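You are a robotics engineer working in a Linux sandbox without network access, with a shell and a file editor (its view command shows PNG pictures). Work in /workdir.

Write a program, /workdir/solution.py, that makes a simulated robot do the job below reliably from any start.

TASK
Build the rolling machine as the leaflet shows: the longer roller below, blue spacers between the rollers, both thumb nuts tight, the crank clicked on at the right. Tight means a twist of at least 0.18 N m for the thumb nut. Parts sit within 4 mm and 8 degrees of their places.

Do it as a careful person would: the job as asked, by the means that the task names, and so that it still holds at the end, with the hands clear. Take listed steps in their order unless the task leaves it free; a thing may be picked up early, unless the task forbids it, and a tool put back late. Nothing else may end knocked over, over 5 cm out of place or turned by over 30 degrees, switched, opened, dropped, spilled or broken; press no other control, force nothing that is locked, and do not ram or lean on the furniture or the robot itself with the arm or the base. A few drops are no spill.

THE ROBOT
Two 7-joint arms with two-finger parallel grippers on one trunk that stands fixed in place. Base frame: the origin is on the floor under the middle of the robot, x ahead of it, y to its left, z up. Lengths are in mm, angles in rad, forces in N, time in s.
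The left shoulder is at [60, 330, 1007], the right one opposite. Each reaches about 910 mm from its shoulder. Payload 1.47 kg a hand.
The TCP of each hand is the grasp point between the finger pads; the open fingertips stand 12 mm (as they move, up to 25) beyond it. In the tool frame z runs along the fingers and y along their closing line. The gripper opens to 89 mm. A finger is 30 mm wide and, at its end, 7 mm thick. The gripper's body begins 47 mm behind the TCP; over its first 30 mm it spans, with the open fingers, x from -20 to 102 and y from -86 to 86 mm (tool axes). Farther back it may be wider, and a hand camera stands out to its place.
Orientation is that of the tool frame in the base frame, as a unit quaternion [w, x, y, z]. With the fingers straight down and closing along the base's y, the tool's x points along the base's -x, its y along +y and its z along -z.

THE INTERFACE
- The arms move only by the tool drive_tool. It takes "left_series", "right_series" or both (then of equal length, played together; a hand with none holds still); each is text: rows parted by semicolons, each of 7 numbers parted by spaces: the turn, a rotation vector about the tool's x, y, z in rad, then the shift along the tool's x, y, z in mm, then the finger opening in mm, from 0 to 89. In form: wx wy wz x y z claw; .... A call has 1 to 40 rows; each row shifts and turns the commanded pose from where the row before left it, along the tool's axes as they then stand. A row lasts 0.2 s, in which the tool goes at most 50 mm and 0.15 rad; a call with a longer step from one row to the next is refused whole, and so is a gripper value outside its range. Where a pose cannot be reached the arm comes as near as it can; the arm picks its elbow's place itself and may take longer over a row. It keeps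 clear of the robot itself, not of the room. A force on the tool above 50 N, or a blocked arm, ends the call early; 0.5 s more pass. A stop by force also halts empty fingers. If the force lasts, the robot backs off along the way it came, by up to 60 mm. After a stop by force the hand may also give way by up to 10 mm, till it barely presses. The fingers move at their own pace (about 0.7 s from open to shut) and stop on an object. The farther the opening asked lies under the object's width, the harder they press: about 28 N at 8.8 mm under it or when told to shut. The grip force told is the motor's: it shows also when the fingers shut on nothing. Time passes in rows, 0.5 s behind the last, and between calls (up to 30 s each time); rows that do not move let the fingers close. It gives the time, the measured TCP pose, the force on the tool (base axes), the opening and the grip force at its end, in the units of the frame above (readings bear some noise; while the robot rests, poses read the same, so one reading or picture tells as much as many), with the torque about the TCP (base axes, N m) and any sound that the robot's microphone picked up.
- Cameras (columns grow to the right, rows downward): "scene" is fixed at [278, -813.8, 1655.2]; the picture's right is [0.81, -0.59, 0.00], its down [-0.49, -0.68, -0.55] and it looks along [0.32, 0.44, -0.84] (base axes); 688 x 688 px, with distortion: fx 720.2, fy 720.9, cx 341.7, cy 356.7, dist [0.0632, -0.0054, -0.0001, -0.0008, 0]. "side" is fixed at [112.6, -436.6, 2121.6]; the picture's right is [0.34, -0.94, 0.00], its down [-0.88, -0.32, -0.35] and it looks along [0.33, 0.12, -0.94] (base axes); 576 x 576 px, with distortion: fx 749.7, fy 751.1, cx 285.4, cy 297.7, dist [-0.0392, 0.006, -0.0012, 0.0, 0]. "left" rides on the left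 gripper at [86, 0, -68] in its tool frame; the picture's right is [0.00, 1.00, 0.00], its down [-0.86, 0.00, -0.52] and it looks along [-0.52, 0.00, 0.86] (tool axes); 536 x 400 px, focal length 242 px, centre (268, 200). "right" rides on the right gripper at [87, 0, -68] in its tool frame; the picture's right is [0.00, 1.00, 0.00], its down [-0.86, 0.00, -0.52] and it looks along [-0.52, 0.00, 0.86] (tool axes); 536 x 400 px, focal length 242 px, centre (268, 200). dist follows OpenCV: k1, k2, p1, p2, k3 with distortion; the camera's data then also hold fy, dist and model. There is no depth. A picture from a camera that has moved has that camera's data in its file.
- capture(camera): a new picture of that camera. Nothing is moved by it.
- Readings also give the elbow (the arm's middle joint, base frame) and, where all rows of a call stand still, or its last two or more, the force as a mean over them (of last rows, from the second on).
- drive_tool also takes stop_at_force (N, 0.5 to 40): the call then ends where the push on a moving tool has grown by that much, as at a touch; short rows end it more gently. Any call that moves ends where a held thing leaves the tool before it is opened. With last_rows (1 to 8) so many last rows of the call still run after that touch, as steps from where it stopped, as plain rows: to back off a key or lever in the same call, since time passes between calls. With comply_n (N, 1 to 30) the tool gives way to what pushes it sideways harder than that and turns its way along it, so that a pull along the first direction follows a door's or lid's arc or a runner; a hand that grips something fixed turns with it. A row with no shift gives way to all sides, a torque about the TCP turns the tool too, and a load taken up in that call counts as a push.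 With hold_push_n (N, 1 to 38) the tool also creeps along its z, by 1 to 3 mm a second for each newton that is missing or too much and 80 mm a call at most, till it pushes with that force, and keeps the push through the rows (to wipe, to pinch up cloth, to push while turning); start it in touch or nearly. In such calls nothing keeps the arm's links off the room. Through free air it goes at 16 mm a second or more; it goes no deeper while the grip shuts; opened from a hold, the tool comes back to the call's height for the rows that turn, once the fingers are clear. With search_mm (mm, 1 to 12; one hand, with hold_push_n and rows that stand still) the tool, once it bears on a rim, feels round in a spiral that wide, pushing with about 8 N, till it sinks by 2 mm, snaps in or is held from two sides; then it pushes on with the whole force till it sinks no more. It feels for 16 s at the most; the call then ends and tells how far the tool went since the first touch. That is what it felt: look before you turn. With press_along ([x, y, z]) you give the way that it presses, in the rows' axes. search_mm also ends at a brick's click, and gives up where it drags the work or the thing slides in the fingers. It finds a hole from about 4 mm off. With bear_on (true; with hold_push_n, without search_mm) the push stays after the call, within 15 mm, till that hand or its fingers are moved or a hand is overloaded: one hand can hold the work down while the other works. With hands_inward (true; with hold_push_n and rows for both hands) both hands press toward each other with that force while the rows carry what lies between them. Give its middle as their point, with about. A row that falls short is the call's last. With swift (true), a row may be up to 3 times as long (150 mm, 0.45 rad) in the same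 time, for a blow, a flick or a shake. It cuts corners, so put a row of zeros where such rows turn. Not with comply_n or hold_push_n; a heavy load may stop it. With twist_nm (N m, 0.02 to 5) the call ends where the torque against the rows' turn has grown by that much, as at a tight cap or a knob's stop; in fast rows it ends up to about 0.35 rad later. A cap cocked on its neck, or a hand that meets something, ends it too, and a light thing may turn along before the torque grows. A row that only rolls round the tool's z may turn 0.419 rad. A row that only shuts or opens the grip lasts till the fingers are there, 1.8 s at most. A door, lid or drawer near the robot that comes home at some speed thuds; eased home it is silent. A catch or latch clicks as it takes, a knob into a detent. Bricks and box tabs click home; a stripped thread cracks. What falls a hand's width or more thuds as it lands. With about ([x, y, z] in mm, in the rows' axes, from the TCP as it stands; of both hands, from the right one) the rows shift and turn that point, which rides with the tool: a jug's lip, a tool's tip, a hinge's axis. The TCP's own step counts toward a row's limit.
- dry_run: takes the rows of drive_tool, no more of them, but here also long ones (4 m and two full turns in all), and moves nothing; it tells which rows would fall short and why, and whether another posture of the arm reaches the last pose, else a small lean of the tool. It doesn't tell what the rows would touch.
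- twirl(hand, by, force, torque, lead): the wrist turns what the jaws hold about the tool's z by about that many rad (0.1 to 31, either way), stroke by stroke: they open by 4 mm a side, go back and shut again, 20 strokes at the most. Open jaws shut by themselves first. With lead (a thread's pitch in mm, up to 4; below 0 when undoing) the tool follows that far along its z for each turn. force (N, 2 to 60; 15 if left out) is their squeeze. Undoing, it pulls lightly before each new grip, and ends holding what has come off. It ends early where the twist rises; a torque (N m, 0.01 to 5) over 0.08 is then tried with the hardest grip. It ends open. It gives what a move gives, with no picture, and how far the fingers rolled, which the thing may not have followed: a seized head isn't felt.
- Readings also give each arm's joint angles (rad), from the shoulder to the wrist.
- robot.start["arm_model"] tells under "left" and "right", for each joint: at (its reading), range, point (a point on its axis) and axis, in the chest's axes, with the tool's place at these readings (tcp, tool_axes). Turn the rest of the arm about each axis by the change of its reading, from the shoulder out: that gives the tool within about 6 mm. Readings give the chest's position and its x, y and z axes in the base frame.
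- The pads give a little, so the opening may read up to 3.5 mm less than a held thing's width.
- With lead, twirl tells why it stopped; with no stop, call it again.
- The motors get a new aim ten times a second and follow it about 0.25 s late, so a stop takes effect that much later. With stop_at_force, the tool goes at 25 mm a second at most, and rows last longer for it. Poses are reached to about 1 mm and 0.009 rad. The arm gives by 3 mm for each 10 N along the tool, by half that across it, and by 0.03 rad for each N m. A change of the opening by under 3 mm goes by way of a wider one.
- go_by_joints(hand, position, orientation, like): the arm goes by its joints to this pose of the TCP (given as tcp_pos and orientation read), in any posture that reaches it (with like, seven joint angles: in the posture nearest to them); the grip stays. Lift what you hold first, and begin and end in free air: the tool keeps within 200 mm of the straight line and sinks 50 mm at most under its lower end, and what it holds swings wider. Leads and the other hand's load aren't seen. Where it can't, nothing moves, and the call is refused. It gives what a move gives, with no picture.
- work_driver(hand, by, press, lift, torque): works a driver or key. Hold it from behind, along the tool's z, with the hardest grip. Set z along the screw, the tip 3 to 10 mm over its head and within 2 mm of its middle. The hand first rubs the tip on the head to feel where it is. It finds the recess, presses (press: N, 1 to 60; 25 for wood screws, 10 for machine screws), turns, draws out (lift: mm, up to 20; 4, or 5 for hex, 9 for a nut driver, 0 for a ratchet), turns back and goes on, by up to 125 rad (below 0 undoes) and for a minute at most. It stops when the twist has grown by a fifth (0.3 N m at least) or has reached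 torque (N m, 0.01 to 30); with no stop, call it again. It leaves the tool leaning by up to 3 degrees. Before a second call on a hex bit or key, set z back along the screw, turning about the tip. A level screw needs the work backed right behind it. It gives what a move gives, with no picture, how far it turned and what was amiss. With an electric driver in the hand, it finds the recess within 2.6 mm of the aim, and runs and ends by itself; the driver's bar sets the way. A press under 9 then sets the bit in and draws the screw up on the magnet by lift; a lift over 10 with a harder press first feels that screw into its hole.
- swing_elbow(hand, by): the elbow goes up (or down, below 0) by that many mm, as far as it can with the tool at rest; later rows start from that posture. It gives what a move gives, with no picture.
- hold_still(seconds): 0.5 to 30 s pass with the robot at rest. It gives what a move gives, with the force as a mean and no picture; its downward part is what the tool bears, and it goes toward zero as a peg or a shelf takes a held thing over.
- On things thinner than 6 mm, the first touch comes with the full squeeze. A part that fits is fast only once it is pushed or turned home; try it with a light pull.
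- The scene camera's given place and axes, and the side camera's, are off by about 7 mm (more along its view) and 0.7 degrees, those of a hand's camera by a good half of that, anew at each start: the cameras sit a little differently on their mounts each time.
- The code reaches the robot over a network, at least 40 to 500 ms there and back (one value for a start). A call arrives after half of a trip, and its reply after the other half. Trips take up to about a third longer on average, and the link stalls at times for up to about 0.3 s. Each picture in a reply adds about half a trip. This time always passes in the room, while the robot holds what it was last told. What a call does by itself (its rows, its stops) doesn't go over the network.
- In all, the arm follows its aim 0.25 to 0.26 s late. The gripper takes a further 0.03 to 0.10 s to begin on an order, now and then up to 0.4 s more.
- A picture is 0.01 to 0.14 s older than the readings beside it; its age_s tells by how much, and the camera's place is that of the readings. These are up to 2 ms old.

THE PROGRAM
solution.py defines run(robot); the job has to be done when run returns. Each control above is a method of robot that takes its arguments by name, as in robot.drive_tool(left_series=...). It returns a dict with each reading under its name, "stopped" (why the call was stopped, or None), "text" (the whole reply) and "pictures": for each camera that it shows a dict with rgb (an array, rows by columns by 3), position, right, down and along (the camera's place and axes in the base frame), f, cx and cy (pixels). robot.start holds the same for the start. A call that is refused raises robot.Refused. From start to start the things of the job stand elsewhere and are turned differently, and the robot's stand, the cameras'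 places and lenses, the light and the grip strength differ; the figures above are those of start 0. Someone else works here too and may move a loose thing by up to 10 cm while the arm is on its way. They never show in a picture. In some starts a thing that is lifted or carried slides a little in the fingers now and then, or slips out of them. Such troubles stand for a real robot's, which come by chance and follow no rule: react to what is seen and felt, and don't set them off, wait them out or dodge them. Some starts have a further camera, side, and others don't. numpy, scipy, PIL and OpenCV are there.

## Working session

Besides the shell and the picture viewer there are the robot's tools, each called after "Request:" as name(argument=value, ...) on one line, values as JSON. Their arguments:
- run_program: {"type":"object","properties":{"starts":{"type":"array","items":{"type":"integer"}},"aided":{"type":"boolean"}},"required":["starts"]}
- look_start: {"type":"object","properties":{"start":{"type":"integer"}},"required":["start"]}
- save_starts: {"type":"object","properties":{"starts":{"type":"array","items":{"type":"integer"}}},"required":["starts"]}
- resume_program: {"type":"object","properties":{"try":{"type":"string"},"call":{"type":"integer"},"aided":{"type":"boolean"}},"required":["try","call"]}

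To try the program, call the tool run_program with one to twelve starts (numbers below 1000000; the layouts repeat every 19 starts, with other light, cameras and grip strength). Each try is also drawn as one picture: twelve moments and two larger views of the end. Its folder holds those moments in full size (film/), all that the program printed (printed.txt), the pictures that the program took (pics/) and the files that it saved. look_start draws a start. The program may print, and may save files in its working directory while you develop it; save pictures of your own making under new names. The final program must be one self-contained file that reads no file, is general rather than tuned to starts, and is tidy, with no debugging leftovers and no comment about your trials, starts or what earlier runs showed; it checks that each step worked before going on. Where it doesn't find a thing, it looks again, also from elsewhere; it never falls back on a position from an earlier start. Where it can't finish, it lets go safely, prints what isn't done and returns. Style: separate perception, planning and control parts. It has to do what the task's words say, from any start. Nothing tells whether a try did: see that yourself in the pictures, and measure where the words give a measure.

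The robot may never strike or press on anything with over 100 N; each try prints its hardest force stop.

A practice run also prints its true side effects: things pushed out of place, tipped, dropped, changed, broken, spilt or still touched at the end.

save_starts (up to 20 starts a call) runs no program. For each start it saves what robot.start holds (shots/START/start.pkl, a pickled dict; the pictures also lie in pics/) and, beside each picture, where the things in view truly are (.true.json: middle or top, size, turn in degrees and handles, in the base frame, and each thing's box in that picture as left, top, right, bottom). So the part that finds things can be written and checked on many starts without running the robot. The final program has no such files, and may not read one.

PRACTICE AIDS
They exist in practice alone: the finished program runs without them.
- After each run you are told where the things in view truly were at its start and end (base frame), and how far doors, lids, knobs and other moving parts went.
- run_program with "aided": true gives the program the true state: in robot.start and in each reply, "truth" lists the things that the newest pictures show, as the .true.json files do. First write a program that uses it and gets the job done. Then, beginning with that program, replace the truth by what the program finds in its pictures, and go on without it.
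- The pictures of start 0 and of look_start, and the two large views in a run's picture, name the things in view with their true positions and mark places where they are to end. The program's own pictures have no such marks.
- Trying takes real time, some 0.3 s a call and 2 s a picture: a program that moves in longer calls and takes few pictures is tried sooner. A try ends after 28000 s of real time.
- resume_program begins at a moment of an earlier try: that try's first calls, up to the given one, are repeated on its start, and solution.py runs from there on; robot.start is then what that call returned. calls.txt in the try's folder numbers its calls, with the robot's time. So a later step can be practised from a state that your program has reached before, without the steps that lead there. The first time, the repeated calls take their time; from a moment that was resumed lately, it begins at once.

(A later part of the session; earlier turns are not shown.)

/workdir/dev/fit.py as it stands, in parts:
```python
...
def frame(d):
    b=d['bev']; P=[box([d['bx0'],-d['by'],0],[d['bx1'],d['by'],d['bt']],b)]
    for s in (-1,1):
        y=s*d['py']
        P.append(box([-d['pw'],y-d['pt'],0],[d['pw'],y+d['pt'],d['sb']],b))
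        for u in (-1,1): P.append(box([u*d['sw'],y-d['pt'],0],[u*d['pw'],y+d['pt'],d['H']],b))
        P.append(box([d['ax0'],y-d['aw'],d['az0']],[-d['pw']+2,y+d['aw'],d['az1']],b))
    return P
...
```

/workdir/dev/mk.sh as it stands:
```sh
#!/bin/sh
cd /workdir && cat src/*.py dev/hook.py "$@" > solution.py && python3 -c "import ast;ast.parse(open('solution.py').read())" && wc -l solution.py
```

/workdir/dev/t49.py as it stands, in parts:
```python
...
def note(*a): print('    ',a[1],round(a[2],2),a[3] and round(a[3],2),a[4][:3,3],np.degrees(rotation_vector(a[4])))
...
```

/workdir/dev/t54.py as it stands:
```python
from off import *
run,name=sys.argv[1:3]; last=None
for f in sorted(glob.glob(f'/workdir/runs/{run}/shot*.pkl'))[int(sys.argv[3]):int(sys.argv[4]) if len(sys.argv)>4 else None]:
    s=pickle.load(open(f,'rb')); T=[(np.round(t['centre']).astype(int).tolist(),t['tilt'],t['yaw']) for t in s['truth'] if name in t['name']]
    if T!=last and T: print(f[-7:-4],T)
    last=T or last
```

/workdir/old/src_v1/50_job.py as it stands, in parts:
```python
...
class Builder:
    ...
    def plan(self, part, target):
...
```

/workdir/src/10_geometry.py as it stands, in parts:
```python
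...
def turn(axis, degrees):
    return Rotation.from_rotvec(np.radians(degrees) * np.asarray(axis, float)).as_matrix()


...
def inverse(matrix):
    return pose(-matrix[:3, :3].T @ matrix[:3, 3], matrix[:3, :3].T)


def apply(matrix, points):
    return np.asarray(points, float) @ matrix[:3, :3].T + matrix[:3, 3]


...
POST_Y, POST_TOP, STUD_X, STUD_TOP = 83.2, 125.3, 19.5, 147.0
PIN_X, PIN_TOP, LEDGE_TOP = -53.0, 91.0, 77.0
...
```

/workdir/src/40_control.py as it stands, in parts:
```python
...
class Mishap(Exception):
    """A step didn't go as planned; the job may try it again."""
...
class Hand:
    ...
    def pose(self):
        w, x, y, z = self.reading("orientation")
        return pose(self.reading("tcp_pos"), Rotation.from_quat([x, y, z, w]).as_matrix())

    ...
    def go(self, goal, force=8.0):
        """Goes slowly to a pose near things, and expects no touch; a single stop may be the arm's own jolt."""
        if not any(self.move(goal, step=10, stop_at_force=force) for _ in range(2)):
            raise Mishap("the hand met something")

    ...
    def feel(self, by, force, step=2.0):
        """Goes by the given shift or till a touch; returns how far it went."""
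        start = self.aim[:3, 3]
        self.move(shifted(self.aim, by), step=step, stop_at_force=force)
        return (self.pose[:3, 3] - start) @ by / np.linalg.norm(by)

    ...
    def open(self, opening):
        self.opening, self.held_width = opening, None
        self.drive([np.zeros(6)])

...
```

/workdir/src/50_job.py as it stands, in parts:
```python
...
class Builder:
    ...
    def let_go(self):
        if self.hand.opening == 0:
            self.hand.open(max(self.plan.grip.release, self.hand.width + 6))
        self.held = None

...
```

```bash
cd /workdir && sed -E 's/M \([^)]*\)//; s/q \[[^]]*\]//' runs/019_start28/log.txt | cut -c1-200 | grep -vE "SHOW" | head -24; grep -vE "^ +#|SHOW" runs/019_start28/log.txt | cut -c1-200 | tail -n +4; head -5 runs/019_start28/calls.txt; sed -n '323,328p' runs/019_start28/calls.txt; cd dev; python3 t54.py 019_start28 feed 0;  python3 t54.py 019_start28 nut 0; python3 t54.py 018_start28 nut 0
```

```text
MARK 325
STEP (feed plate 0)
      #326 drive_tool 16  t 694.60 (562.80 -113.40 902.00) F (1.00 -0.60 0.40)  w 88.80 0.10   
      #327 SHOT 0
  presence feed plate 1 0.06
MISHAP feed plate 0 none is known that can be taken
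      #328 drive_tool 1  t 696.00 (559.50 -112.50 899.50) F (0.30 0.40 0.40)  w 88.80 0.00   
      #329 SHOT 1
  presence feed plate 1 0.06
      #330 drive_tool 25  t 702.20 (490.20 -552.80 957.90) F (-0.10 -0.10 -0.20)  w 88.80 0.10   
      #331 SHOT 2
      #332 drive_tool 13  t 705.80 (521.10 -493.70 943.00) F (-0.50 0.40 -0.70)  w 88.80 0.10   
      #333 SHOT 3
      #334 drive_tool 5  t 707.70 (379.40 -494.90 972.00) F (-0.20 -0.30 -0.70)  w 88.80 0.00   
      #335 SHOT 4
      #336 drive_tool 8  t 710.30 (379.30 -262.20 968.20) F (-0.70 0.60 0.40)  w 88.80 0.00   
      #337 SHOT 5
      #338 drive_tool 7  t 712.50 (401.70 -51.10 962.70) F (0.10 1.00 0.70)  w 88.80 0.10   
      #339 SHOT 6
      #340 drive_tool 4  t 714.30 (512.30 -47.20 936.90) F (0.10 -0.40 -0.50)  w 88.80 0.00   
      #341 SHOT 7
      #342 drive_tool 7  t 716.60 (575.40 -262.80 970.20) F (-0.20 0.90 0.50)  w 88.80 0.20   
      #343 SHOT 8
survey ((feed plate <[632.6  33.6 759.4] [0.  0.  4.7]> 0.84))
MISHAP feed plate 0 none is known that can be taken
  presence feed plate 1 0.06
survey ((feed plate <[632.6  33.6 759.4] [0.  0.  4.7]> 0.84))
  plan feed plate <[632.6  33.6 759.4] [0.  0.  4.7]> <[637.8 -32.7 791.7] [-178.8   -7.4  -15.6]> 6 20
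  seen feed plate 0.65 0.99 <[-1.2  0.2 -0.3] [ 0.   0.  -0.4]>
  seen feed plate 0.63 0.98 <[0.2 0.  0.1] [ 0.   0.  -0.1]>
  gripped 6.20 <[ 0.2  0.5 -0.1] [0.4 0.  0. ]>
  in hand 265 0.94 <[ 2.1 -0.6  1. ] [-0.8  0.  -0. ]> 2.27 0.79 <[ 2.8 -0.7  0. ] [-1.3  0.4 -0.7]> 2.21
  frame 0.98 133 <[-0.3 -0.2 -0. ] [ 0.  0. -0.]>
  above <[ 0.5  0.2 -0.2] [ 0.2  0.2 -0. ]>
  pushed 21.57 of 22.00
  presence feed plate 1 0.95
  presence feed plate -1 0.97
  plate <[-0.  -1.5 -0.7] [ 0.7  0.9 -0.2]> False
MARK 372
STEP (crank 0)
  plan crank <[ 568.5 -427.4  740.1] [  -0.   -0. -112.]> <[ 568.5 -427.4  767.1] [ 100.7 -149.2   -0. ]> 22.00 38.00 <[ 542.9 -519.1  740.2] [ 0.  0. 98.]> <[ 542.9 -519.1  740.2] [ 0.  0. 98.]>
  seen crank 0.72 0.91 <[ 0.3 -0.   0.1] [0.  0.  0.4]>
  seen crank 0.65 0.91 <[-0.   0.3  0.1] [ 0.   0.  -0.2]>
  gripped 21.30 <[-0.   0.9  0.1] [ 0.1 -0.3  0.4]>
MISHAP crank 0 it slipped out of the fingers
survey ((crank <[ 508.6 -424.8  751.3] [-86.8  26.4 -21.8]> 0.48))
  plan crank <[ 508.6 -424.8  751.3] [-86.8  26.4 -21.8]> <[ 513.2 -417.1  769.3] [173.5 -47.8  -0. ]> 18.00 34.00 <[ 555.7 -475.7  751.2] [ -25.7  110.5 -109. ]> <[ 555.7 -475.7  751.2] [ -25.7  110.
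  seen crank 0.67 0.94 <[0.7 0.3 0.2] [-0.  -0.5  0. ]>
  seen crank 0.61 0.95 <[-0.1  0.4  0.2] [-0.  -0.2  0. ]>
  gripped 19.80 <[-1.2  0.2 -0.3] [-0.1  0.1  0.1]>
  laid 23.05
  inspected <[ 555.7 -475.7  751.2] [ -25.7  110.5 -109. ]> <[ 556.3 -474.7  751.2] [ -25.8  110.5 -109. ]> 0.54
  plan crank <[ 556.3 -474.7  751.2] [ -25.8  110.5 -109. ]> <[ 536.5 -529.1  769.2] [ -65.  -111.   -33.8]> 17.58 33.58 <[ 544.3 -520.7  742.7] [-12.2 -11.5  91.7]> <[ 539.9 -519.4  740.2] [ 0.  -0. 
  seen crank 0.84 0.96 <[-0.   0.   0.1] [ 0.   0.1 -0. ]>
  seen crank 0.83 0.95 <[-0.2  0.1 -0.1] [0.  0.1 0. ]>
  gripped 18.20 <[-0.1 -0.  -0.3] [-0.3  0.   0. ]>
MISHAP crank 0 it slipped out of the fingers
survey ((crank <[ 548.1 -524.7  740.1] [ 0.   0.  95.6]> 0.63))
  plan crank <[ 548.1 -524.7  740.1] [ 0.   0.  95.6]> <[ 548.9 -533.1  771. ] [ -95.2 -104.9  -39.4]> 22 40
  seen crank 0.67 0.92 <[-0.1 -1.2 -0.2] [0.  0.  0.8]>
  seen crank 0.64 0.94 <[ 0.  -0.1 -0.5] [0.  0.  0.1]>
  gripped 21.50 <[-0.5  0.1 -0.1] [-0.2 -0.1 -0. ]>
  in hand 110 0.81 <[-1.8  0.   0.6] [-0.1  0.6  0.3]> 1.15 0.86 <[-2. -0.  1.] [0.1 1.1 0.3]> 1.06
  frame 0.98 131 <[ 0.5  0.7 -0.1] [0. 0. 0.]>
  above <[0.4 0.1 0.6] [ 0.2 -0.3 -0.2]>
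  pushed 17.39 of 18.00
  pressed to -2.82 snap
  pulled to -2.82
  presence crank -1 0.85
1 2.8 s drive_tool
2 6.8 s go_by_joints
3 6.8 s capture
4 9.1 s drive_tool
5 9.2 s capture
323 682.7 s capture
324 688.6 s drive_tool
325 688.7 s capture
326 694.6 s drive_tool
327 694.7 s capture
328 696.0 s drive_tool
000 [([633, 33, 768], 0, -85.0)]
011 [([496, -250, 903], 1, -90.0)]
012 [([507, -251, 826], 0, -90.0)]
000 [([579, -167, 882], 0, -49.0), ([456, -568, 747], 0, -3.0)]
000 [([421, -472, 747], 0, -78.0), ([456, -568, 747], 0, -3.0)]
054 [([580, -166, 905], 0, -17.0), ([456, -568, 747], 0, -3.0)]
055 [([579, -167, 882], 0, -44.0), ([456, -568, 747], 0, -3.0)]
058 [([579, -167, 882], 0, -44.0), ([540, -333, 904], 1, 27.0)]
059 [([579, -167, 882], 0, -44.0), ([541, -333, 882], 0, 6.0)]
```

```bash
cd /workdir && for r in runs/019_start28 runs/018_start28 runs/014_start17 runs/015_start32 runs/015_start33; do echo $r; grep -B5 "MISHAP crank 0 it slipped" $r/log.txt | sed -E 's/q \[[^]]*\]//; s/\{.stopped.*//' | cut -c1-190; done; for r in runs/01[4589]*; do echo -n "$(grep -c 'plan crank' $r/log.txt)/$(grep -c 'MISHAP crank 0 it slipped' $r/log.txt) "; done
```

```text
runs/019_start28
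      #382 drive_tool 1  t 791.00 (569.50 -428.20 767.40) F (-0.40 0.00 -0.10) M (0.00 0.00 -0.06) w 21.30 28.00   
  gripped 21.30 <[-0.   0.9  0.1] [ 0.1 -0.3  0.4]>
      #383 drive_tool 3 {'stop_at_force': 12} t 792.50 (568.90 -428.50 791.80) F (-0.30 0.30 -0.60) M (0.00 0.00 -0.03) w 21.30 27.90   
      #384 drive_tool 4 {'stop_at_force': 8.0} t 794.80 (568.70 -428.20 830.00) F (0.20 -0.20 0.00) M (-0.01 0.02 0.02) w 21.30 27.30   
      #385 drive_tool 28  t 800.70 (544.40 -510.20 829.50) F (-0.60 0.20 0.20) M (0.01 0.01 0.01) w 0.10 23.20  stopped in row 27 (right hand): the held thing left the tool; the commanded po
MISHAP crank 0 it slipped out of the fingers
--
      #441 drive_tool 3 {'stop_at_force': 12} t 920.10 (536.50 -530.10 794.60) F (0.00 -1.00 0.10) M (0.00 -0.02 0.02) w 18.20 27.60   
      #442 drive_tool 4 {'stop_at_force': 8.0} t 922.30 (536.80 -530.40 832.20) F (-1.00 -1.00 -1.30) M (0.02 -0.02 -0.03) w 18.20 28.40   
      #443 drive_tool 19  t 926.70 (552.90 -476.00 847.10) F (0.40 -0.50 0.20) M (0.00 0.02 0.02) w 18.20 28.10   
      #444 drive_tool 4 {'stop_at_force': 8.0} t 928.90 (551.30 -477.30 808.90) F (-0.30 -0.10 -0.10) M (-0.03 0.00 0.02) w 17.10 0.10   
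      #445 drive_tool 1 {'stop_at_force': 8.0} t 930.10 (552.40 -476.90 808.60) F (1.10 0.00 0.30) M (-0.01 0.01 0.00) w 0.20 23.20  stopped in row 1 (right hand): the held thing left the to
MISHAP crank 0 it slipped out of the fingers
runs/018_start28
      #355 drive_tool 1  t 904.30 (544.30 -525.30 769.80) F (-0.10 0.80 0.00) M (0.00 0.01 0.00) w 21.50 28.10   
  gripped 21.50 <[ 0.3  0.1 -0.4] [-0.1 -0.1 -0.2]>
      #356 drive_tool 3 {'stop_at_force': 12} t 905.90 (545.40 -525.30 795.40) F (-0.40 0.30 -0.30) M (-0.01 0.01 0.01) w 21.50 27.70   
      #357 drive_tool 4 {'stop_at_force': 8.0} t 908.20 (544.70 -524.60 833.20) F (0.80 -0.10 -0.40) M (-0.01 -0.02 -0.02) w 21.50 28.20   
      #358 drive_tool 28  t 914.60 (558.00 -404.10 894.50) F (-0.40 0.10 0.50) M (0.01 0.03 0.02) w 0.10 23.00   
MISHAP crank 0 it slipped out of the fingers
runs/014_start17
      #303 drive_tool 1  t 852.30 (740.90 -488.80 768.40) F (-0.40 0.40 0.40) M (0.03 0.03 0.00) w 21.50 28.50   
  gripped 21.50 <[-0.4  0.8  0.7] [-0.1  0.2 -0.1]>
      #304 drive_tool 3 {'stop_at_force': 12} t 854.10 (740.20 -488.60 792.80) F (-0.40 -0.20 -0.60) M (0.04 -0.01 -0.02) w 21.50 28.40   
      #305 drive_tool 4 {'stop_at_force': 8.0} t 856.50 (739.30 -488.50 831.40) F (-0.40 0.20 -0.60) M (0.00 -0.01 0.00) w 21.50 27.60   
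      #306 drive_tool 9  t 859.70 (572.70 -539.50 829.60) F (-0.20 0.20 -0.10) M (-0.01 0.00 0.00) w 0.00 22.70  stopped in row 9 (right hand): the held thing left the tool; the commanded po
MISHAP crank 0 it slipped out of the fingers
runs/015_start32
      #398 drive_tool 1  t 1136.20 (515.00 -484.70 769.80) F (-0.50 0.20 0.60) M (-0.02 0.00 -0.03) w 21.80 24.60   
  gripped 21.80 <[ 0.4  0.4 -0.1] [-0.1  0.2  0.2]>
      #399 drive_tool 3 {'stop_at_force': 12} t 1138.10 (514.50 -485.70 794.90) F (0.00 0.70 -0.70) M (0.01 -0.01 -0.02) w 21.80 25.00   
      #400 drive_tool 4 {'stop_at_force': 8.0} t 1140.60 (514.30 -486.40 834.60) F (-0.20 0.10 -0.40) M (-0.01 -0.02 -0.01) w 20.70 25.20   
      #401 drive_tool 15  t 1144.60 (559.10 -402.90 878.90) F (-0.40 -2.10 1.20) M (0.06 -0.02 -0.03) w 0.10 20.40  stopped in row 15 (right hand): the held thing left the tool; the commande
MISHAP crank 0 it slipped out of the fingers
runs/015_start33
      #380 drive_tool 1  t 985.50 (687.50 -434.80 767.50) F (-0.90 -0.20 -0.60) M (-0.02 0.03 0.00) w 21.60 23.50   
  gripped 21.60 <[0.2 0.1 0.4] [-0.1 -0.1 -0.1]>
      #381 drive_tool 3 {'stop_at_force': 12} t 987.10 (686.90 -434.60 793.20) F (-0.20 -0.20 -0.30) M (0.00 0.02 -0.01) w 21.60 22.70   
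      #382 drive_tool 5 {'stop_at_force': 8.0} t 989.70 (688.10 -434.30 839.90) F (-0.10 -0.90 -0.40) M (-0.05 -0.01 0.00) w 21.60 23.00   
      #383 drive_tool 9  t 992.10 (572.40 -541.70 828.50) F (0.70 0.50 -0.10) M (0.01 0.03 -0.03) w 0.20 18.40   
MISHAP crank 0 it slipped out of the fingers
2/0 3/1 2/0 3/0 2/0 2/0 2/0 1/0 1/0 1/0 0/0 0/0 2/0 2/1 8/1 2/0 1/0 4/1 2/0 2/0 2/0 2/0 2/0 2/0 4/2 
```

```bash
cd /workdir && cat > dev/askew.py <<'E'

# ---- development only: leaves the feed plate askew once ----
_push = Builder.push_in
def _push_askew(self, way):
    if self.plan.part.kind == 'feed plate' and not getattr(self, '_did', False):
        self._did = True
        end = 1 if int(self.scene.frame[1, 3] * 1000) % 3 else -1
        pin = pose(apply(self.scene.frame, (PIN_X, end * POST_Y, 90)))
        self.hand.go(pin @ pose(rotation=turn(Z, -end * 2.5)) @ inverse(pin) @ self.hand.aim)
        self.hand.feel(-9 * Z, 3, 1)
        self.let_go()
        note('ASKEW', end)
        raise Mishap('left askew')
    return _push(self, way)
Builder.push_in = _push_askew
E
sh dev/mk.sh dev/scatter.py dev/askew.py
```

```text
1983 solution.py
```

Request:
run_program(starts=[1,12,7,10], aided=true)

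```text
start 1: the program ran to its end; ended at 1935 s after 872 calls; force stops 0; side effects: none; picture: runs/020_start1/film.png
truly, at the start (base frame, mm): drive roller middle [503.0, -32.0, 762.0], turned 171.0 degrees; plain roller middle [573.0, -34.0, 762.0], turned 171.0 degrees; bridge plate middle [651.0, -47.0, 764.0], turned -99.0 degrees; feed plate middle [745.0, -62.0, 768.0], turned -99.0 degrees; gap spacer middle [462.0, -512.0, 747.0], turned -121.0 degrees; pressure block middle [526.0, -431.0, 749.0], turned 23.0 degrees; gap spacer middle [407.0, -522.0, 747.0], turned -120.0 degrees; pressure block middle [765.0, -356.0, 749.0], turned -143.0 degrees; crank middle [614.0, -555.0, 761.0], turned 139.0 degrees; thumb nut middle [539.0, -478.0, 747.0], turned -73.0 degrees; thumb nut middle [538.0, -602.0, 747.0], turned -175.0 degrees; roof spot middle [410.0, 155.0, 746.0], turned -90.0 degrees; chimney middle [555.0, 148.0, 771.0], turned -90.0 degrees; roof spot middle [470.0, 155.0, 746.0], turned -90.0 degrees; parts rack middle [634.0, -44.0, 750.0], turned -99.0 degrees; window panel middle [565.0, 179.0, 767.0], turned -90.0 degrees
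truly, at the end (base frame, mm): drive roller middle [610.0, -309.0, 810.0], turned 180.0 degrees; plain roller middle [610.0, -300.0, 840.0], turned 0.0 degrees; bridge plate middle [611.0, -301.0, 871.0], turned -90.0 degrees; feed plate middle [747.0, -63.0, 768.0], turned -99.0 degrees; gap spacer middle [610.0, -383.0, 825.0], turned -90.0 degrees; pressure block middle [610.0, -383.0, 856.0], turned 90.0 degrees; gap spacer middle [610.0, -217.0, 825.0], turned -90.0 degrees; pressure block middle [610.0, -217.0, 856.0], turned 90.0 degrees; crank middle [611.0, -507.0, 752.0], turned -40.0 degrees; thumb nut middle [568.0, -504.0, 747.0], turned 34.0 degrees; thumb nut middle [629.0, -217.0, 882.0], turned 111.0 degrees; roof spot middle [410.0, 275.0, 746.0], turned -90.0 degrees; roof spot middle [410.0, 215.0, 746.0], turned -90.0 degrees; roof spot middle [470.0, 275.0, 746.0], turned -90.0 degrees; roof spot middle [470.0, 215.0, 746.0], turned -90.0 degrees; roof spot middle [410.0, 155.0, 746.0], turned -90.0 degrees
The right spacer: none is known that can be taken.
The left pressure block: none is known that can be taken.
The right thumb nut: none is known that can be taken.
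The right thumb nut: the arm doesn't get there.
The right thumb nut: the arm doesn't get there.
The right thumb nut: the arm doesn't get there.
The right thumb nut: the arm doesn't get there.
The right thumb nut: the arm doesn't get there.
The right thumb nut: the arm doesn't get there.
The right thumb nut: the arm doesn't get there.
IMPASSE the right thumb nut can't be fitted
The feed plate: the arm doesn't get there.
The feed plate: the arm doesn't get there.
The feed plate: the arm doesn't get there.
The feed plate: the arm doesn't get there.
The feed plate: the arm doesn't get there.
The feed plate: the arm doesn't get there.
The feed plate: the arm doesn't get there.
The feed plate: the arm doesn't get there.
IMPASSE the feed plate can't be fitted
The crank: none is known that can be taken.
IMPASSE no crank is found
The machine is built.

start 12: the program ran to its end; ended at 1417 s after 598 calls; force stops 0; side effects: none; picture: runs/020_start12/film.png
truly, at the start (base frame, mm): drive roller middle [460.0, -108.0, 762.0], turned 180.0 degrees; plain roller middle [531.0, -99.0, 762.0], turned 180.0 degrees; bridge plate middle [610.0, -100.0, 764.0], turned -90.0 degrees; feed plate middle [705.0, -100.0, 768.0], turned -90.0 degrees; gap spacer middle [408.0, -463.0, 747.0], turned -95.0 degrees; pressure block middle [390.0, -319.0, 749.0], turned -146.0 degrees; gap spacer middle [429.0, -510.0, 747.0], turned -99.0 degrees; pressure block middle [726.0, -252.0, 749.0], turned -67.0 degrees; crank middle [688.0, -555.0, 761.0], turned -72.0 degrees; thumb nut middle [387.0, -635.0, 747.0], turned -18.0 degrees; thumb nut middle [509.0, -632.0, 747.0], turned -98.0 degrees; chimney middle [505.0, 148.0, 771.0], turned -90.0 degrees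; window panel middle [515.0, 179.0, 767.0], turned -90.0 degrees; picket fence middle [585.0, 166.0, 772.0], turned -90.0 degrees; roof spot middle [420.0, 155.0, 746.0], turned -90.0 degrees; parts rack middle [592.0, -99.0, 750.0], turned -90.0 degrees
truly, at the end (base frame, mm): drive roller middle [561.0, -308.0, 810.0], turned -180.0 degrees; plain roller middle [559.0, -299.0, 840.0], turned 0.0 degrees; bridge plate middle [561.0, -300.0, 871.0], turned -90.0 degrees; feed plate middle [508.0, -301.0, 826.0], turned -90.0 degrees; gap spacer middle [560.0, -217.0, 825.0], turned -90.0 degrees; pressure block middle [560.0, -217.0, 856.0], turned -90.0 degrees; gap spacer middle [560.0, -383.0, 825.0], turned -90.0 degrees; pressure block middle [560.0, -383.0, 856.0], turned 90.0 degrees; crank middle [560.0, -417.0, 789.0], turned 180.0 degrees; thumb nut middle [541.0, -383.0, 882.0], turned -179.0 degrees; thumb nut middle [579.0, -217.0, 882.0], turned -131.0 degrees; roof spot middle [360.0, 275.0, 746.0], turned -90.0 degrees; roof spot middle [360.0, 215.0, 746.0], turned -90.0 degrees; roof spot middle [420.0, 275.0, 746.0], turned -90.0 degrees; door panel middle [515.0, 279.0, 776.0], turned -90.0 degrees; roof spot middle [420.0, 215.0, 746.0], turned -90.0 degrees
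The left pressure block: none is known that can be taken.
The feed plate: left askew.
The crank: none is known that can be taken.
The machine is built.

start 7: the program ran to its end; ended at 1382 s after 584 calls; force stops 0; side effects: none; picture: runs/020_start7/film.png
truly, at the start (base frame, mm): drive roller middle [427.0, 15.0, 762.0], turned 164.0 degrees; plain roller middle [497.0, 5.0, 762.0], turned 164.0 degrees; bridge plate middle [573.0, -16.0, 764.0], turned -106.0 degrees; feed plate middle [664.0, -41.0, 768.0], turned -106.0 degrees; gap spacer middle [458.0, -388.0, 747.0], turned -127.0 degrees; pressure block middle [671.0, -408.0, 749.0], turned 71.0 degrees; gap spacer middle [354.0, -466.0, 747.0], turned 26.0 degrees; pressure block middle [538.0, -468.0, 749.0], turned 120.0 degrees; crank middle [600.0, -540.0, 761.0], turned -114.0 degrees; thumb nut middle [339.0, -554.0, 747.0], turned -68.0 degrees; thumb nut middle [514.0, -418.0, 747.0], turned -114.0 degrees; parts rack middle [556.0, -11.0, 750.0], turned -106.0 degrees; chimney middle [505.0, 198.0, 771.0], turned -90.0 degrees
truly, at the end (base frame, mm): drive roller middle [560.0, -258.0, 810.0], turned -180.0 degrees; plain roller middle [559.0, -250.0, 840.0], turned 0.0 degrees; bridge plate middle [560.0, -251.0, 871.0], turned -90.0 degrees; feed plate middle [507.0, -249.0, 826.0], turned -90.0 degrees; gap spacer middle [560.0, -333.0, 825.0], turned -90.0 degrees; pressure block middle [560.0, -167.0, 856.0], turned -90.0 degrees; gap spacer middle [560.0, -167.0, 825.0], turned 90.0 degrees; pressure block middle [560.0, -333.0, 856.0], turned -90.0 degrees; crank middle [560.0, -367.0, 789.0], turned 180.0 degrees; thumb nut middle [541.0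, -333.0, 882.0], turned -25.0 degrees; thumb nut middle [579.0, -167.0, 882.0], turned -105.0 degrees; roof spot middle [360.0, 325.0, 746.0], turned -90.0 degrees; roof spot middle [360.0, 265.0, 746.0], turned -90.0 degrees; roof spot middle [420.0, 325.0, 746.0], turned -90.0 degrees; roof spot middle [420.0, 265.0, 746.0], turned -90.0 degrees; roof spot middle [360.0, 205.0, 746.0], turned -90.0 degrees
The left pressure block: none is known that can be taken.
The feed plate: left askew.
The feed plate: the hand met something.
The crank: none is known that can be taken.
The machine is built.

start 10: the program ran to its end; ended at 2431 s after 1015 calls; force stops 0; side effects: house door tipped; house window0 tipped; house window1 tipped; house window1 on the floor; house door was pushed out of place; house chimney was pushed out of place; picture: runs/020_start10/film.png
truly, at the start (base frame, mm): drive roller middle [363.0, -144.0, 762.0], turned -172.0 degrees; plain roller middle [431.0, -124.0, 762.0], turned -172.0 degrees; bridge plate middle [509.0, -113.0, 764.0], turned -82.0 degrees; feed plate middle [603.0, -100.0, 768.0], turned -82.0 degrees; gap spacer middle [383.0, -487.0, 747.0], turned -63.0 degrees; pressure block middle [351.0, -300.0, 749.0], turned -158.0 degrees; gap spacer middle [465.0, -652.0, 747.0], turned -112.0 degrees; pressure block middle [422.0, -287.0, 749.0], turned -71.0 degrees; crank middle [734.0, -583.0, 761.0], turned -16.0 degrees; thumb nut middle [469.0, -597.0, 747.0], turned -87.0 degrees; thumb nut middle [479.0, -529.0, 747.0], turned -94.0 degrees; parts rack middle [492.0, -116.0, 750.0], turned -82.0 degrees; chimney middle [505.0, 98.0, 771.0], turned -90.0 degrees; roof spot middle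 [420.0, 105.0, 746.0], turned -90.0 degrees; window panel middle [515.0, 129.0, 767.0], turned -90.0 degrees; picket fence middle [585.0, 116.0, 772.0], turned -90.0 degrees
truly, at the end (base frame, mm): drive roller middle [560.0, -359.0, 810.0], turned -180.0 degrees; plain roller middle [560.0, -351.0, 840.0], turned 180.0 degrees; bridge plate middle [560.0, -350.0, 871.0], turned 90.0 degrees; feed plate middle [603.0, -100.0, 768.0], turned -82.0 degrees; gap spacer middle [560.0, -267.0, 825.0], turned -90.0 degrees; pressure block middle [560.0, -433.0, 856.0], turned -90.0 degrees; gap spacer middle [560.0, -433.0, 825.0], turned -90.0 degrees; pressure block middle [560.0, -267.0, 856.0], turned -90.0 degrees; crank middle [578.0, -629.0, 750.0], turned 58.0 degrees; thumb nut middle [541.0, -596.0, 747.0], turned 73.0 degrees; thumb nut middle [579.0, -267.0, 882.0], turned 40.0 degrees; picket fence middle [497.0, -550.0, 782.0], turned 44.0 degrees; picket fence middle [434.0, -611.0, 782.0], turned 44.0 degrees; little toadstool middle [466.0, -495.0, 776.0], turned 56.0 degrees; little toadstool middle [424.0, -537.0, 771.0], turned 33.0 degrees; little toadstool middle [380.0, -578.0, 773.0], turned 33.0 degrees
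The left pressure block: none is known that can be taken.
The left pressure block: it slipped out of the fingers.
The left pressure block: it slipped out of the fingers.
The right thumb nut: none is known that can be taken.
The right thumb nut: the hand met something.
The right thumb nut: the hand met something.
The right thumb nut: the arm doesn't get there.
The right thumb nut: the hand met something.
The right thumb nut: the hand met something.
The right thumb nut: the hand met something.
The right thumb nut: the hand met something.
IMPASSE the right thumb nut can't be fitted
The feed plate: the hand met something.
The feed plate: the hand met something.
The feed plate: the hand met something.
The feed plate: the hand met something.
The feed plate: the hand met something.
The feed plate: the hand met something.
The feed plate: the hand met something.
The feed plate: the hand met something.
IMPASSE the feed plate can't be fitted
The crank: none is known that can be taken.
The crank: none is known that can be taken.
The crank: the hand met something.
The crank: none is known that can be taken.
The crank: none is known that can be taken.
The crank: none is known that can be taken.
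The crank: it slipped out of the fingers.
The crank: none is known that can be taken.
IMPASSE the crank can't be fitted
The machine is built.
```

```bash
cd /workdir && cat > dev/lg.py <<'E'
import sys,re
run,a,b=sys.argv[1],int(sys.argv[2]),int(sys.argv[3]); n=0
for l in open(f'/workdir/runs/{run}/log.txt'):
    m=re.match(r' +#(\d+)',l)
    if m: n=int(m[1])
    if a<=n<=b and 'SHOW' not in l:
        l=re.sub(r'M \([^)]*\) ','',l); l=re.sub(r"\{'stopped.*",'',l); l=l.replace("{'stop_at_force': ",'{').replace('drive_tool','d'); l=re.sub(r'(\.\d)0\b',r'\1',l); l=re.sub(r' +',' ',l)
        print(l.rstrip()[:int(sys.argv[4]) if len(sys.argv)>4 else 200])
E
awk '/^ +#/{n=$1} /MISHAP|STEP/{print n, $0}' runs/020_start1/log.txt | sed -n '9,18p'; awk '/^ +#/{n=$1} /MISHAP|STEP/{print n, $0}' runs/020_start10/log.txt | sed -n '8,22p'
```

```text
#343 STEP (bridge plate 0)
#367 STEP (thumb nut 1)
#394 STEP (thumb nut -1)
#394 MISHAP thumb nut -1 none is known that can be taken
#432 MISHAP thumb nut -1 the arm doesn't get there
#459 MISHAP thumb nut -1 the arm doesn't get there
#486 MISHAP thumb nut -1 the arm doesn't get there
#513 MISHAP thumb nut -1 the arm doesn't get there
#540 MISHAP thumb nut -1 the arm doesn't get there
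#568 MISHAP thumb nut -1 the arm doesn't get there
#314 MISHAP pressure block 1 it slipped out of the fingers
#390 STEP (pressure block -1)
#442 STEP (bridge plate 0)
#466 STEP (thumb nut 1)
#492 STEP (thumb nut -1)
#492 MISHAP thumb nut -1 none is known that can be taken
#514 MISHAP thumb nut -1 the hand met something
#543 MISHAP thumb nut -1 the hand met something
#585 MISHAP thumb nut -1 the arm doesn't get there
#600 MISHAP thumb nut -1 the hand met something
#616 MISHAP thumb nut -1 the hand met something
#632 MISHAP thumb nut -1 the hand met something
#648 MISHAP thumb nut -1 the hand met something
#648 STEP (feed plate 0)
#664 MISHAP feed plate 0 the hand met something
```

```bash
cd /workdir && python3 dev/lg.py 020_start1 394 448 190; echo; python3 dev/lg.py 020_start10 492 560 190
```

```text
 #394 SHOT 79
 presence thumb nut 1 0.84
MARK 394
STEP (thumb nut -1)
MISHAP thumb nut -1 none is known that can be taken
 #395 d 25 t 954.2 (543.6 -605.0 959.3) F (0.9 -0.7 0.0) w 88.8 0.0 q [-0.2 0.2 -0.2 1.9 -0.5 0.9 1.5]
 #396 SHOT 80
 #397 d 13 t 958.4 (571.7 -543.6 942.6) F (-0.2 -0.6 0.6) w 88.8 0.1 q [-0.4 0.1 -0. 2.2 0.5 0.4 -0.9]
 #398 SHOT 81
 #399 d 5 t 960.9 (433.1 -544.6 969.8) F (0.6 1.0 -0.6) w 88.8 0.0 q [-0.5 -0.2 -0.1 2.2 0. 1. -0.6]
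 #400 SHOT 82
 #401 d 7 t 964.2 (431.6 -314.1 969.6) F (-0.3 -0.9 0.5) w 88.8 0.1 q [-0.3 -0.4 0.3 2.4 0.1 1. -0.1]
 #402 SHOT 83
 #403 d 7 t 967.1 (452.4 -99.7 959.6) F (0.3 0.8 0.4) w 88.8 0.1 q [-0.1 -0.1 0.7 2.2 0. 1. 0.5]
 #404 SHOT 84
 #405 d 4 t 969.4 (562.7 -99.1 937.8) F (0.3 0.8 0.7) w 88.8 0.0 q [-0.1 0.1 0.6 2.2 -0.5 0.6 0.8]
 #406 SHOT 85
 #407 d 7 t 972.3 (624.4 -313.2 972.1) F (0.4 0.0 0.2) w 88.8 0.2 q [-0.4 0.1 0.4 2. -0.1 0.7 0.1]
 #408 SHOT 86
survey ((thumb nut <[ 576.9 -350. 747.6] [0. 0. 0.]> 0.49))
 plan thumb nut <[ 576.9 -350. 747.6] [0. 0. 0.]> <[ 568.3 -341.4 775.9] [130.4 -54. 72.3]> 27.3 37.3 <[ 542. -549.7 740.1] [ 0. 0. 120.]> <[ 542. -549.7 740.1] [ 0. 0. 120.]>
 #409 d 8 t 1005.5 (526.4 -301.5 895.8) F (0.3 0.4 -0.5) w 37.1 0.0 q [-0.5 0. 0.9 2.5 -1.5 0.9 2.4]
 #410 d 9 {8.0} t 1009.8 (525.9 -299.4 812.7) F (0.2 -0.2 0.9) w 37.1 0.0 q [-0.4 0.4 0.9 2.5 -1.8 1.2 2.6]
 #411 SHOT 87
 seen thumb nut 0.91 0.81 <[0.4 0.4 0.1] [0. 0. 0.]>
 #412 d 5 {8.0} t 1013.0 (551.0 -322.6 791.8) F (-0.3 -0.4 0.1) w 37.1 0.0 q [-0.5 0.5 0.8 2.4 -1.9 1.2 2.6]
 #413 SHOT 88
 seen thumb nut 0.66 0.85 <[ 0. -0.1 0.1] [0. 0. 0.]>
 #414 d 1 {8.0} t 1015.0 (554.3 -326.9 788.9) F (-0.4 0.1 0.3) w 37.1 0.0 q [-0.5 0.5 0.8 2.4 -1.9 1.2 2.6]
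 #415 d 3 {5} t 1016.8 (567.7 -340.9 776.2) F (-0.1 0.0 0.8) w 37.1 0.0 q [-0.5 0.6 0.7 2.3 -2. 1.2 2.6]
 #416 d 1 {8.0} t 1017.9 (569.2 -340.7 776.5) F (0.3 0.6 -0.4) w 37.1 0.0 q [-0.5 0.6 0.7 2.3 -2. 1.2 2.6]
 #417 d 1 {8.0} t 1019.8 (569.3 -341.3 774.3) F (-0.7 -0.2 -0.4) w 37.1 0.0 q [-0.5 0.6 0.7 2.3 -2. 1.1 2.6]
 #418 d 1 t 1021.1 (569.4 -341.2 774.6) F (0.1 0.7 0.7) w 27.7 27.5 q [-0.5 0.6 0.7 2.3 -2. 1.1 2.6]
 gripped 27.7 <[ 1. 0.4 -1.3] [0.1 0.4 0.2]>
 #419 d 8 {12} t 1024.8 (526.9 -298.8 812.4) F (-0.1 -0.4 0.0) w 27.7 27.6 q [-0.5 0.4 0.9 2.5 -1.8 1.2 2.6]
 #420 d 6 {8.0} t 1028.1 (527.2 -298.7 870.9) F (-0.5 -0.3 0.4) w 27.7 27.9 q [-0.5 0.1 0.9 2.5 -1.6 1. 2.4]
 #421 d 17 t 1033.8 (536.6 -548.2 829.4) F (0.4 -0.6 0.3) w 27.7 27.8 q [-0.8 1.5 0.3 0.5 -2.6 -1.6 1.1] {'right hand out of reach, approached as far as the arm can': 'row 17 (row 17: joint 
 #422 d 12 {8.0} t 1039.3 (535.9 -547.0 939.9) F (0.7 0.7 0.1) w 27.7 27.6 q [-1. 1.3 0.9 0.5 -3. -1.7 1.4]
 #423 d 5 t 1042.2 (512.6 -398.7 1070.2) F (-0.2 0.0 0.1) w 27.7 27.8 q [-1.2 0.7 0.9 1.4 -2.6 -1.3 1.4]
 #424 go_by_joints REFUSED it found no way there; nothing moved
 #425 go_by_joints REFUSED it found no way there; nothing moved
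 #426 go_by_joints REFUSED it found no way there; nothing moved
 #427 go_by_joints REFUSED it found no way there; nothing moved
 #428 d 40 t 1046.3 (512.4 -410.3 997.8) F (0.2 0.1 -0.2) w 27.7 27.7 q [-0.9 1.1 1. 1. -3.1 -1.7 1.4] {'right hand out of reach, approached as far as the arm can': 'row 4 (row 4: joint 5, 6
 #429 d 9 t 1047.4 (512.6 -409.4 997.9) F (0.0 -0.3 0.1) w 27.7 28.0 q [-0.9 1.1 1. 1. -3.1 -1.7 1.4] {'right hand out of reach, approached as far as the arm can': 'row 1 (row 1: joint 5, 6 
 #430 d 26 {8.0} t 1054.4 (525.9 -494.9 878.2) F (0.6 0.2 0.2) w 27.7 27.7 q [-0.9 1.4 0.8 0.7 -3. -1.7 1.2] {'right hand out of reach, approached as far as the arm can': 'row 16 (row 16: jo
 #431 d 11 {8.0} t 1055.9 (526.1 -500.3 869.5) F (-0.7 0.2 0.4) w 27.7 28.5 q [-0.9 1.4 0.8 0.6 -3. -1.6 1.2] {'right hand out of reach, approached as far as the arm can': 'row 2 (row 2: joi
 #432 d 10 {8.0} t 1057.4 (526.0 -506.0 861.1) F (0.0 -0.4 0.4) w 27.7 27.7 q [-0.9 1.4 0.8 0.6 -3. -1.7 1.2] {'right hand out of reach, approached as far as the arm can': 'row 2 (row 2: joi
MISHAP thumb nut -1 the arm doesn't get there
 #433 d 4 {15} t 1060.1 (525.6 -494.5 893.7) F (-0.9 1.1 -0.8) w 27.7 27.2 q [-0.9 1.3 0.8 0.7 -3. -1.6 1.2]
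 #434 d 40 t 1061.2 (525.8 -494.4 891.9) F (0.4 0.3 0.1) w 27.7 27.7 q [-0.9 1.4 0.8 0.7 -3. -1.7 1.2] {'right hand out of reach, approached as far as the arm can': 'row 1 (row 1: joint 5, 6
 #435 d 7 t 1062.3 (524.9 -493.5 892.2) F (0.5 -0.5 0.6) w 27.7 27.4 q [-0.9 1.3 0.8 0.7 -3. -1.7 1.2] {'right hand out of reach, approached as far as the arm can': 'row 1 (row 1: joint 5, 6
 #436 d 5 {8.0} t 1064.7 (523.2 -492.5 920.7) F (0.1 0.5 -0.2) w 27.7 28.7 q [-0.9 1.3 0.9 0.7 -3.1 -1.6 1.3] {'right hand out of reach, approached as far as the arm can': 'row 4 (row 4: joi
 #437 d 4 t 1067.1 (512.7 -400.4 1068.3) F (-1.4 -0.1 -0.3) w 27.7 27.9 q [-1. 0.8 0.8 1.1 -2.7 -1.6 1.3]
 #438 go_by_joints REFUSED it found no way there; nothing moved
 #439 go_by_joints REFUSED it found no way there; nothing moved
 #440 go_by_joints REFUSED it found no way there; nothing moved
 #441 go_by_joints REFUSED it found no way there; nothing moved
 #442 d 40 t 1070.8 (512.1 -403.4 1044.7) F (-0.1 -0.2 0.0) w 27.7 28.0 q [-0.9 1.1 1.1 1. -3.1 -1.7 1.5] {'right hand out of reach, approached as far as the arm can': 'row 2 (row 2: joint 5
 #443 d 7 t 1071.9 (511.7 -402.4 1044.6) F (-1.0 0.6 -0.3) w 27.7 27.9 q [-0.9 1.1 1.1 1. -3.1 -1.7 1.5] {'right hand out of reach, approached as far as the arm can': 'row 1 (row 1: joint 5,
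 #444 d 30 {8.0} t 1081.0 (529.0 -506.7 876.1) F (0.7 0.2 0.4) w 27.7 28.1 q [-0.9 1.4 0.8 0.6 -3. -1.7 1.2] {'right hand out of reach, approached as far as the arm can': 'row 21 (row 21: jo
 #445 d 11 {8.0} t 1082.5 (529.0 -510.7 868.4) F (0.0 0.3 0.3) w 27.7 28.5 q [-0.9 1.4 0.8 0.6 -3. -1.7 1.2] {'right hand out of reach, approached as far as the arm can': 'row 2 (row 2: join
 #446 d 10 {8.0} t 1083.9 (528.9 -514.5 860.8) F (-0.5 0.4 -0.5) w 27.7 28.2 q [-0.9 1.5 0.8 0.5 -3. -1.7 1.2] {'right hand out of reach, approached as far as the arm can': 'row 2 (row 2: jo
 #447 d 40 t 1085.1 (528.3 -513.2 859.4) F (-0.2 -0.4 -0.4) w 27.7 27.6 q [-0.9 1.4 0.8 0.6 -3. -1.6 1.2] {'right hand out of reach, approached as far as the arm can': 'row 1 (row 1: joint 5
 #448 d 9 t 1086.3 (527.2 -513.0 859.6) F (0.1 0.2 -0.1) w 27.7 28.0 q [-0.9 1.4 0.8 0.6 -3. -1.6 1.2] {'right hand out of reach, approached as far as the arm can': 'row 1 (row 1: joint 5, 6

 #492 SHOT 102
 presence thumb nut 1 0.86
MARK 492
STEP (thumb nut -1)
MISHAP thumb nut -1 none is known that can be taken
 #493 d 25 t 1148.8 (491.4 -656.3 955.2) F (0.9 0.2 -0.4) w 88.4 0.1 q [ 0. 0.1 -0.6 2. -0.4 0.8 1.3]
 #494 SHOT 103
 #495 d 13 t 1152.7 (520.1 -595.2 943.0) F (1.4 -0.8 0.3) w 88.4 0.1 q [ 0. -0. -0.6 2.3 0.6 0.5 -1.1]
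 #496 SHOT 104
 #497 d 5 t 1155.7 (381.2 -597.1 970.4) F (0.0 -0.2 -0.2) w 88.4 0.0 q [-0. -0.3 -0.6 2.3 -0.1 1. -0.6]
 #498 SHOT 105
 #499 d 8 t 1159.2 (379.5 -365.4 969.6) F (0.6 0.5 -0.5) w 88.4 0.0 q [ 0.1 -0.6 -0.2 2.6 -0.1 1.1 -0. ]
 #500 SHOT 106
 #501 d 7 t 1161.8 (399.8 -150.4 959.5) F (0.5 -1.3 -0.2) w 88.4 0.1 q [ 0.3 -0.3 0.2 2.4 0. 1. 0.5]
 #502 SHOT 107
 #503 d 4 t 1163.7 (511.6 -150.6 936.8) F (-0.8 1.0 0.5) w 88.4 0.1 q [ 0.1 -0.1 0.3 2.4 -0.3 0.5 0.7]
 #504 SHOT 108
 #505 d 7 t 1167.1 (573.1 -365.1 971.5) F (0.2 -0.4 0.2) w 88.4 0.2 q [-0. -0.1 -0.1 2.2 0. 0.6 -0.1]
 #506 SHOT 109
survey ((thumb nut <[ 517.5 -341.7 761. ] [90. -2.4 -2.4]> 0.51) (thumb nut <[494.6 136.5 739.9] [0. 0. 0.]> 0.44) (thumb nut <[503.8 114.9 747.4] [0. 0. 0.]> 0.39))
 plan thumb nut <[ 517.5 -341.7 761. ] [90. -2.4 -2.4]> <[ 511.7 -348.4 785.9] [168.1 -4.4 61.2]> 14.0 24.0 <[ 533.6 -604. 753.6] [54.3 88.7 88.7]> <[ 533.6 -604. 753.6] [54.3 88.7 88.7]>
 #507 d 5 t 1199.4 (467.6 -346.5 839.0) F (-0.7 0.1 -0.7) w 24.4 0.0 q [-0.1 -0. 0. 3. 0. -0.5 -0. ]
 #508 SHOT 110
 seen thumb nut 0.4 0.74 <[ 0.4 0. -1.2] [ 0. -2. -0.]>
 #509 d 4 {8.0} t 1202.2 (491.3 -345.3 809.0) F (-0.6 -0.3 0.2) w 24.4 0.3 q [-0. 0.2 0. 2.9 0.1 -0.6 -0. ]
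 #510 SHOT 111
 seen thumb nut 0.32 0.81 <[-1.4 0. -0.7] [0. 7.4 0. ]>
 #511 d 1 {8.0} t 1204.1 (496.5 -347.9 804.6) F (0.6 0.4 0.2) w 24.4 0.0 q [-0.2 0.2 0. 2.8 -0.2 -0.6 0. ]
 #512 d 1 {8.0} t 1205.1 (496.1 -346.8 803.7) F (-0.2 0.1 -0.1) w 24.4 0.0 q [-0.2 0.2 0. 2.8 -0.2 -0.6 0. ]
 #513 d 3 {5} t 1206.9 (506.8 -346.7 791.0) F (0.1 0.0 0.3) w 24.4 0.5 q [-0.2 0.3 0.1 2.8 -0.1 -0.7 -0. ] stopped in row 3 (right hand): the force on the tool changed by as much as was aske
 #514 d 1 {5} t 1208.1 (508.4 -346.7 790.5) F (0.4 0.5 0.6) w 24.4 0.3 q [-0.2 0.3 0.1 2.8 -0.1 -0.7 -0. ] stopped in row 1 (right hand): the force on the tool changed by as much as was aske
MISHAP thumb nut -1 the hand met something
 #515 d 7 {15} t 1211.4 (467.4 -347.2 837.8) F (0.6 0.3 0.8) w 24.4 0.0 q [-0.1 -0. 0.1 3. 0. -0.5 -0. ]
 #516 d 12 t 1214.8 (484.5 -611.6 961.6) F (-0.7 0.5 0.4) w 88.7 0.1 q [-2.2 -0.8 1.5 2.1 0.6 0.9 0.7]
 #517 SHOT 112
 #518 d 13 t 1218.8 (511.7 -549.3 947.5) F (0.3 0.8 0.1) w 88.7 0.0 q [-1.4 -0.2 0.8 2.4 0.8 0.5 -1.1]
 #519 SHOT 113
 #520 d 5 t 1221.1 (372.0 -551.6 975.2) F (0.1 0.1 -0.9) w 88.7 0.1 q [-1.5 -0.5 0.7 2.4 0.4 1.1 -1. ]
 #521 SHOT 114
 #522 d 7 t 1224.5 (373.1 -320.8 974.3) F (-0.6 0.5 0.0) w 88.7 0.1 q [-1.1 -1. 0.8 2.5 0.7 1.4 -0.6]
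 #523 SHOT 115
 #524 d 7 t 1227.1 (391.5 -105.2 963.7) F (0.4 0.0 -1.2) w 88.7 0.1 q [-0.9 -1.1 1.1 2.3 0.9 1.5 -0.2]
 #525 SHOT 116
 #526 d 4 t 1229.2 (503.5 -106.5 940.8) F (0.8 0.2 -0.3) w 88.7 0.1 q [-1.1 -1.2 1.3 2.3 1.2 1. -0.3]
 #527 d 4 {8.0} t 1232.4 (502.8 -105.6 980.7) F (-0.2 -0.4 0.1) w 88.7 0.0 q [-1.1 -1.1 1.3 2.2 1.2 1.1 -0.3]
 #528 d 8 t 1235.4 (460.0 -450.4 1069.0) F (-0.9 0.7 0.2) w 88.7 0.0 q [-1.4 -0.8 0.7 2.3 0.8 1.2 -0.9]
 #529 go_by_joints 1 t 1238.3 (459.1 -450.8 1069.6) F (0.0 0.4 0.4) w 88.7 0.0 q [-0.3 -0.5 -0. 2.4 0.2 0.9 -0.4]
 #530 d 11 t 1241.6 (505.1 -105.6 941.3) F (1.4 0.5 0.0) w 88.7 0.1 q [-0.5 -0.2 1. 2.4 -0.2 0.5 0.7]
 #531 SHOT 117
 #532 d 7 t 1244.1 (563.3 -321.5 975.7) F (-0.9 0.7 -0.1) w 88.7 0.1 q [-0.5 -0.1 0.5 2.3 0.1 0.6 -0. ]
 #533 SHOT 118
survey ((thumb nut <[ 519.2 -360.6 761.1] [ 3.8 125.5 125.5]> 0.35) (thumb nut <[507.9 121.7 747.4] [0. 0. 0.]> 0.35))
 plan thumb nut <[507.9 121.7 747.4] [0. 0. 0.]> <[507.9 121.7 775.2] [155.9 90. 0. ]> 27.5 43.5
 #534 d 14 t 1278.8 (507.8 121.4 846.3) F (-0.5 0.8 0.2) w 43.2 0.0 q [ 0.3 0.8 0.7 1.4 -0.5 1.1 0. ]
 #535 SHOT 119
 seen thumb nut 0.18 0.31 <[ 5.4 0.1 -0. ] [0. 0. 0.]>
 #536 d 1 {15} t 1281.0 (507.0 122.4 845.0) F (0.2 -0.2 1.0) w 43.2 0.0 q [ 0.3 0.8 0.7 1.4 -0.5 1.1 0. ]
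 plan thumb nut <[ 519.2 -360.6 761.1] [ 3.8 125.5 125.5]> <[ 509.2 -353. 786. ] [168. -5.1 61.1]> 14.0 24.0 <[ 546.6 -597.7 753.6] [ 79.8 -49.4 -49.4]> <[ 546.6 -597.7 753.6] [ 79.8 -49.4 -
 #537 d 15 t 1302.9 (463.6 -351.6 838.6) F (-0.1 -0.6 -0.2) w 24.1 0.1 q [ 0.7 -0. -0.7 3. 0.1 -0.5 -0.1]
 #538 SHOT 120
 seen thumb nut 0.24 0.8 <[-1.2 0. -0.5] [0. 3.5 0. ]>
 #539 d 5 {8.0} t 1305.8 (492.3 -351.4 810.0) F (0.3 0.1 0.8) w 24.1 0.1 q [ 0.5 0.2 -0.7 2.8 -0.4 -0.6 0.3]
 #540 SHOT 121
 seen thumb nut 0.3 0.9 <[-0.6 0. -3.5] [0. 2.9 0. ]>
 #541 d 1 {8.0} t 1307.7 (495.1 -359.4 804.6) F (0.6 -0.8 0.3) w 24.1 0.0 q [ 0.4 0.3 -0.7 2.8 -0.5 -0.7 0.3]
 #542 d 3 {5} t 1309.6 (507.3 -357.4 790.2) F (0.0 0.0 0.7) w 24.1 0.1 q [ 0.4 0.4 -0.6 2.8 -0.5 -0.7 0.3] stopped in row 3 (right hand): the force on the tool changed by as much as was aske
 #543 d 1 {5} t 1310.9 (508.6 -358.5 789.6) F (-0.2 0.9 0.1) w 24.1 0.6 q [ 0.4 0.4 -0.6 2.7 -0.5 -0.7 0.4] stopped in row 1 (right hand): the force on the tool changed by as much as was ask
MISHAP thumb nut -1 the hand met something
 #544 d 7 {15} t 1314.4 (461.8 -351.4 838.2) F (-0.3 0.1 -0.5) w 24.1 0.2 q [ 0.7 -0. -0.7 3. 0.1 -0.5 -0.1]
 #545 d 12 t 1318.4 (476.8 -684.3 966.5) F (0.2 -0.1 -0.4) w 88.7 0.0 q [-0.4 0.6 -0.2 1.2 2.8 -1.1 -2. ]
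 #546 d 5 {8.0} t 1321.5 (475.9 -685.5 1007.1) F (-0.5 -0.5 -0.1) w 88.7 0.0 q [-0.5 0.6 -0. 1.1 2.8 -1.2 -2. ]
 #547 d 6 t 1323.5 (458.5 -451.9 1068.5) F (-0.1 -1.0 -1.2) w 88.7 0.0 q [-0.1 0.3 0.1 1.5 2.7 -1.4 -1.5]
 #548 go_by_joints 1 t 1328.5 (459.1 -451.3 1070.1) F (0.6 -0.4 -0.6) w 88.7 0.1 q [-0.1 -0.3 0. 2.1 -0.4 1.3 1.6]
 #549 d 8 t 1331.1 (476.0 -685.0 966.4) F (-1.0 -0.8 -0.7) w 88.7 0.1 q [-0.3 0.1 -0.3 2. -0.5 0.8 1.3]
 #550 SHOT 122
 #551 d 13 t 1334.9 (503.8 -626.1 952.5) F (0.3 -0.1 -0.4) w 88.7 0.0 q [-0.3 0. -0.4 2.2 0.6 0.6 -1.1]
 #552 SHOT 123
 #553 d 5 t 1337.1 (363.7 -626.3 979.4) F (0.2 0.2 0.2) w 88.7 0.0 q [-0.4 -0.2 -0.4 2.2 -0. 1. -0.8]
 #554 SHOT 124
 #555 d 7 t 1339.8 (364.5 -396.1 980.3) F (-0.2 0.5 -0.1) w 88.7 0.1 q [-0.3 -0.6 0. 2.6 0. 1.1 -0.3]
 #556 SHOT 125
 #557 d 7 t 1342.4 (384.3 -179.6 969.5) F (-0.6 0.0 -0.8) w 88.7 0.1 q [-0.1 -0.5 0.5 2.5 0.2 1. 0.3]
 #558 SHOT 126
 #559 d 4 t 1344.5 (494.9 -180.3 946.3) F (-0.4 -0.1 -0.3) w 88.7 0.1 q [-0.2 -0.3 0.6 2.5 -0. 0.5 0.4]
 #560 SHOT 127
```

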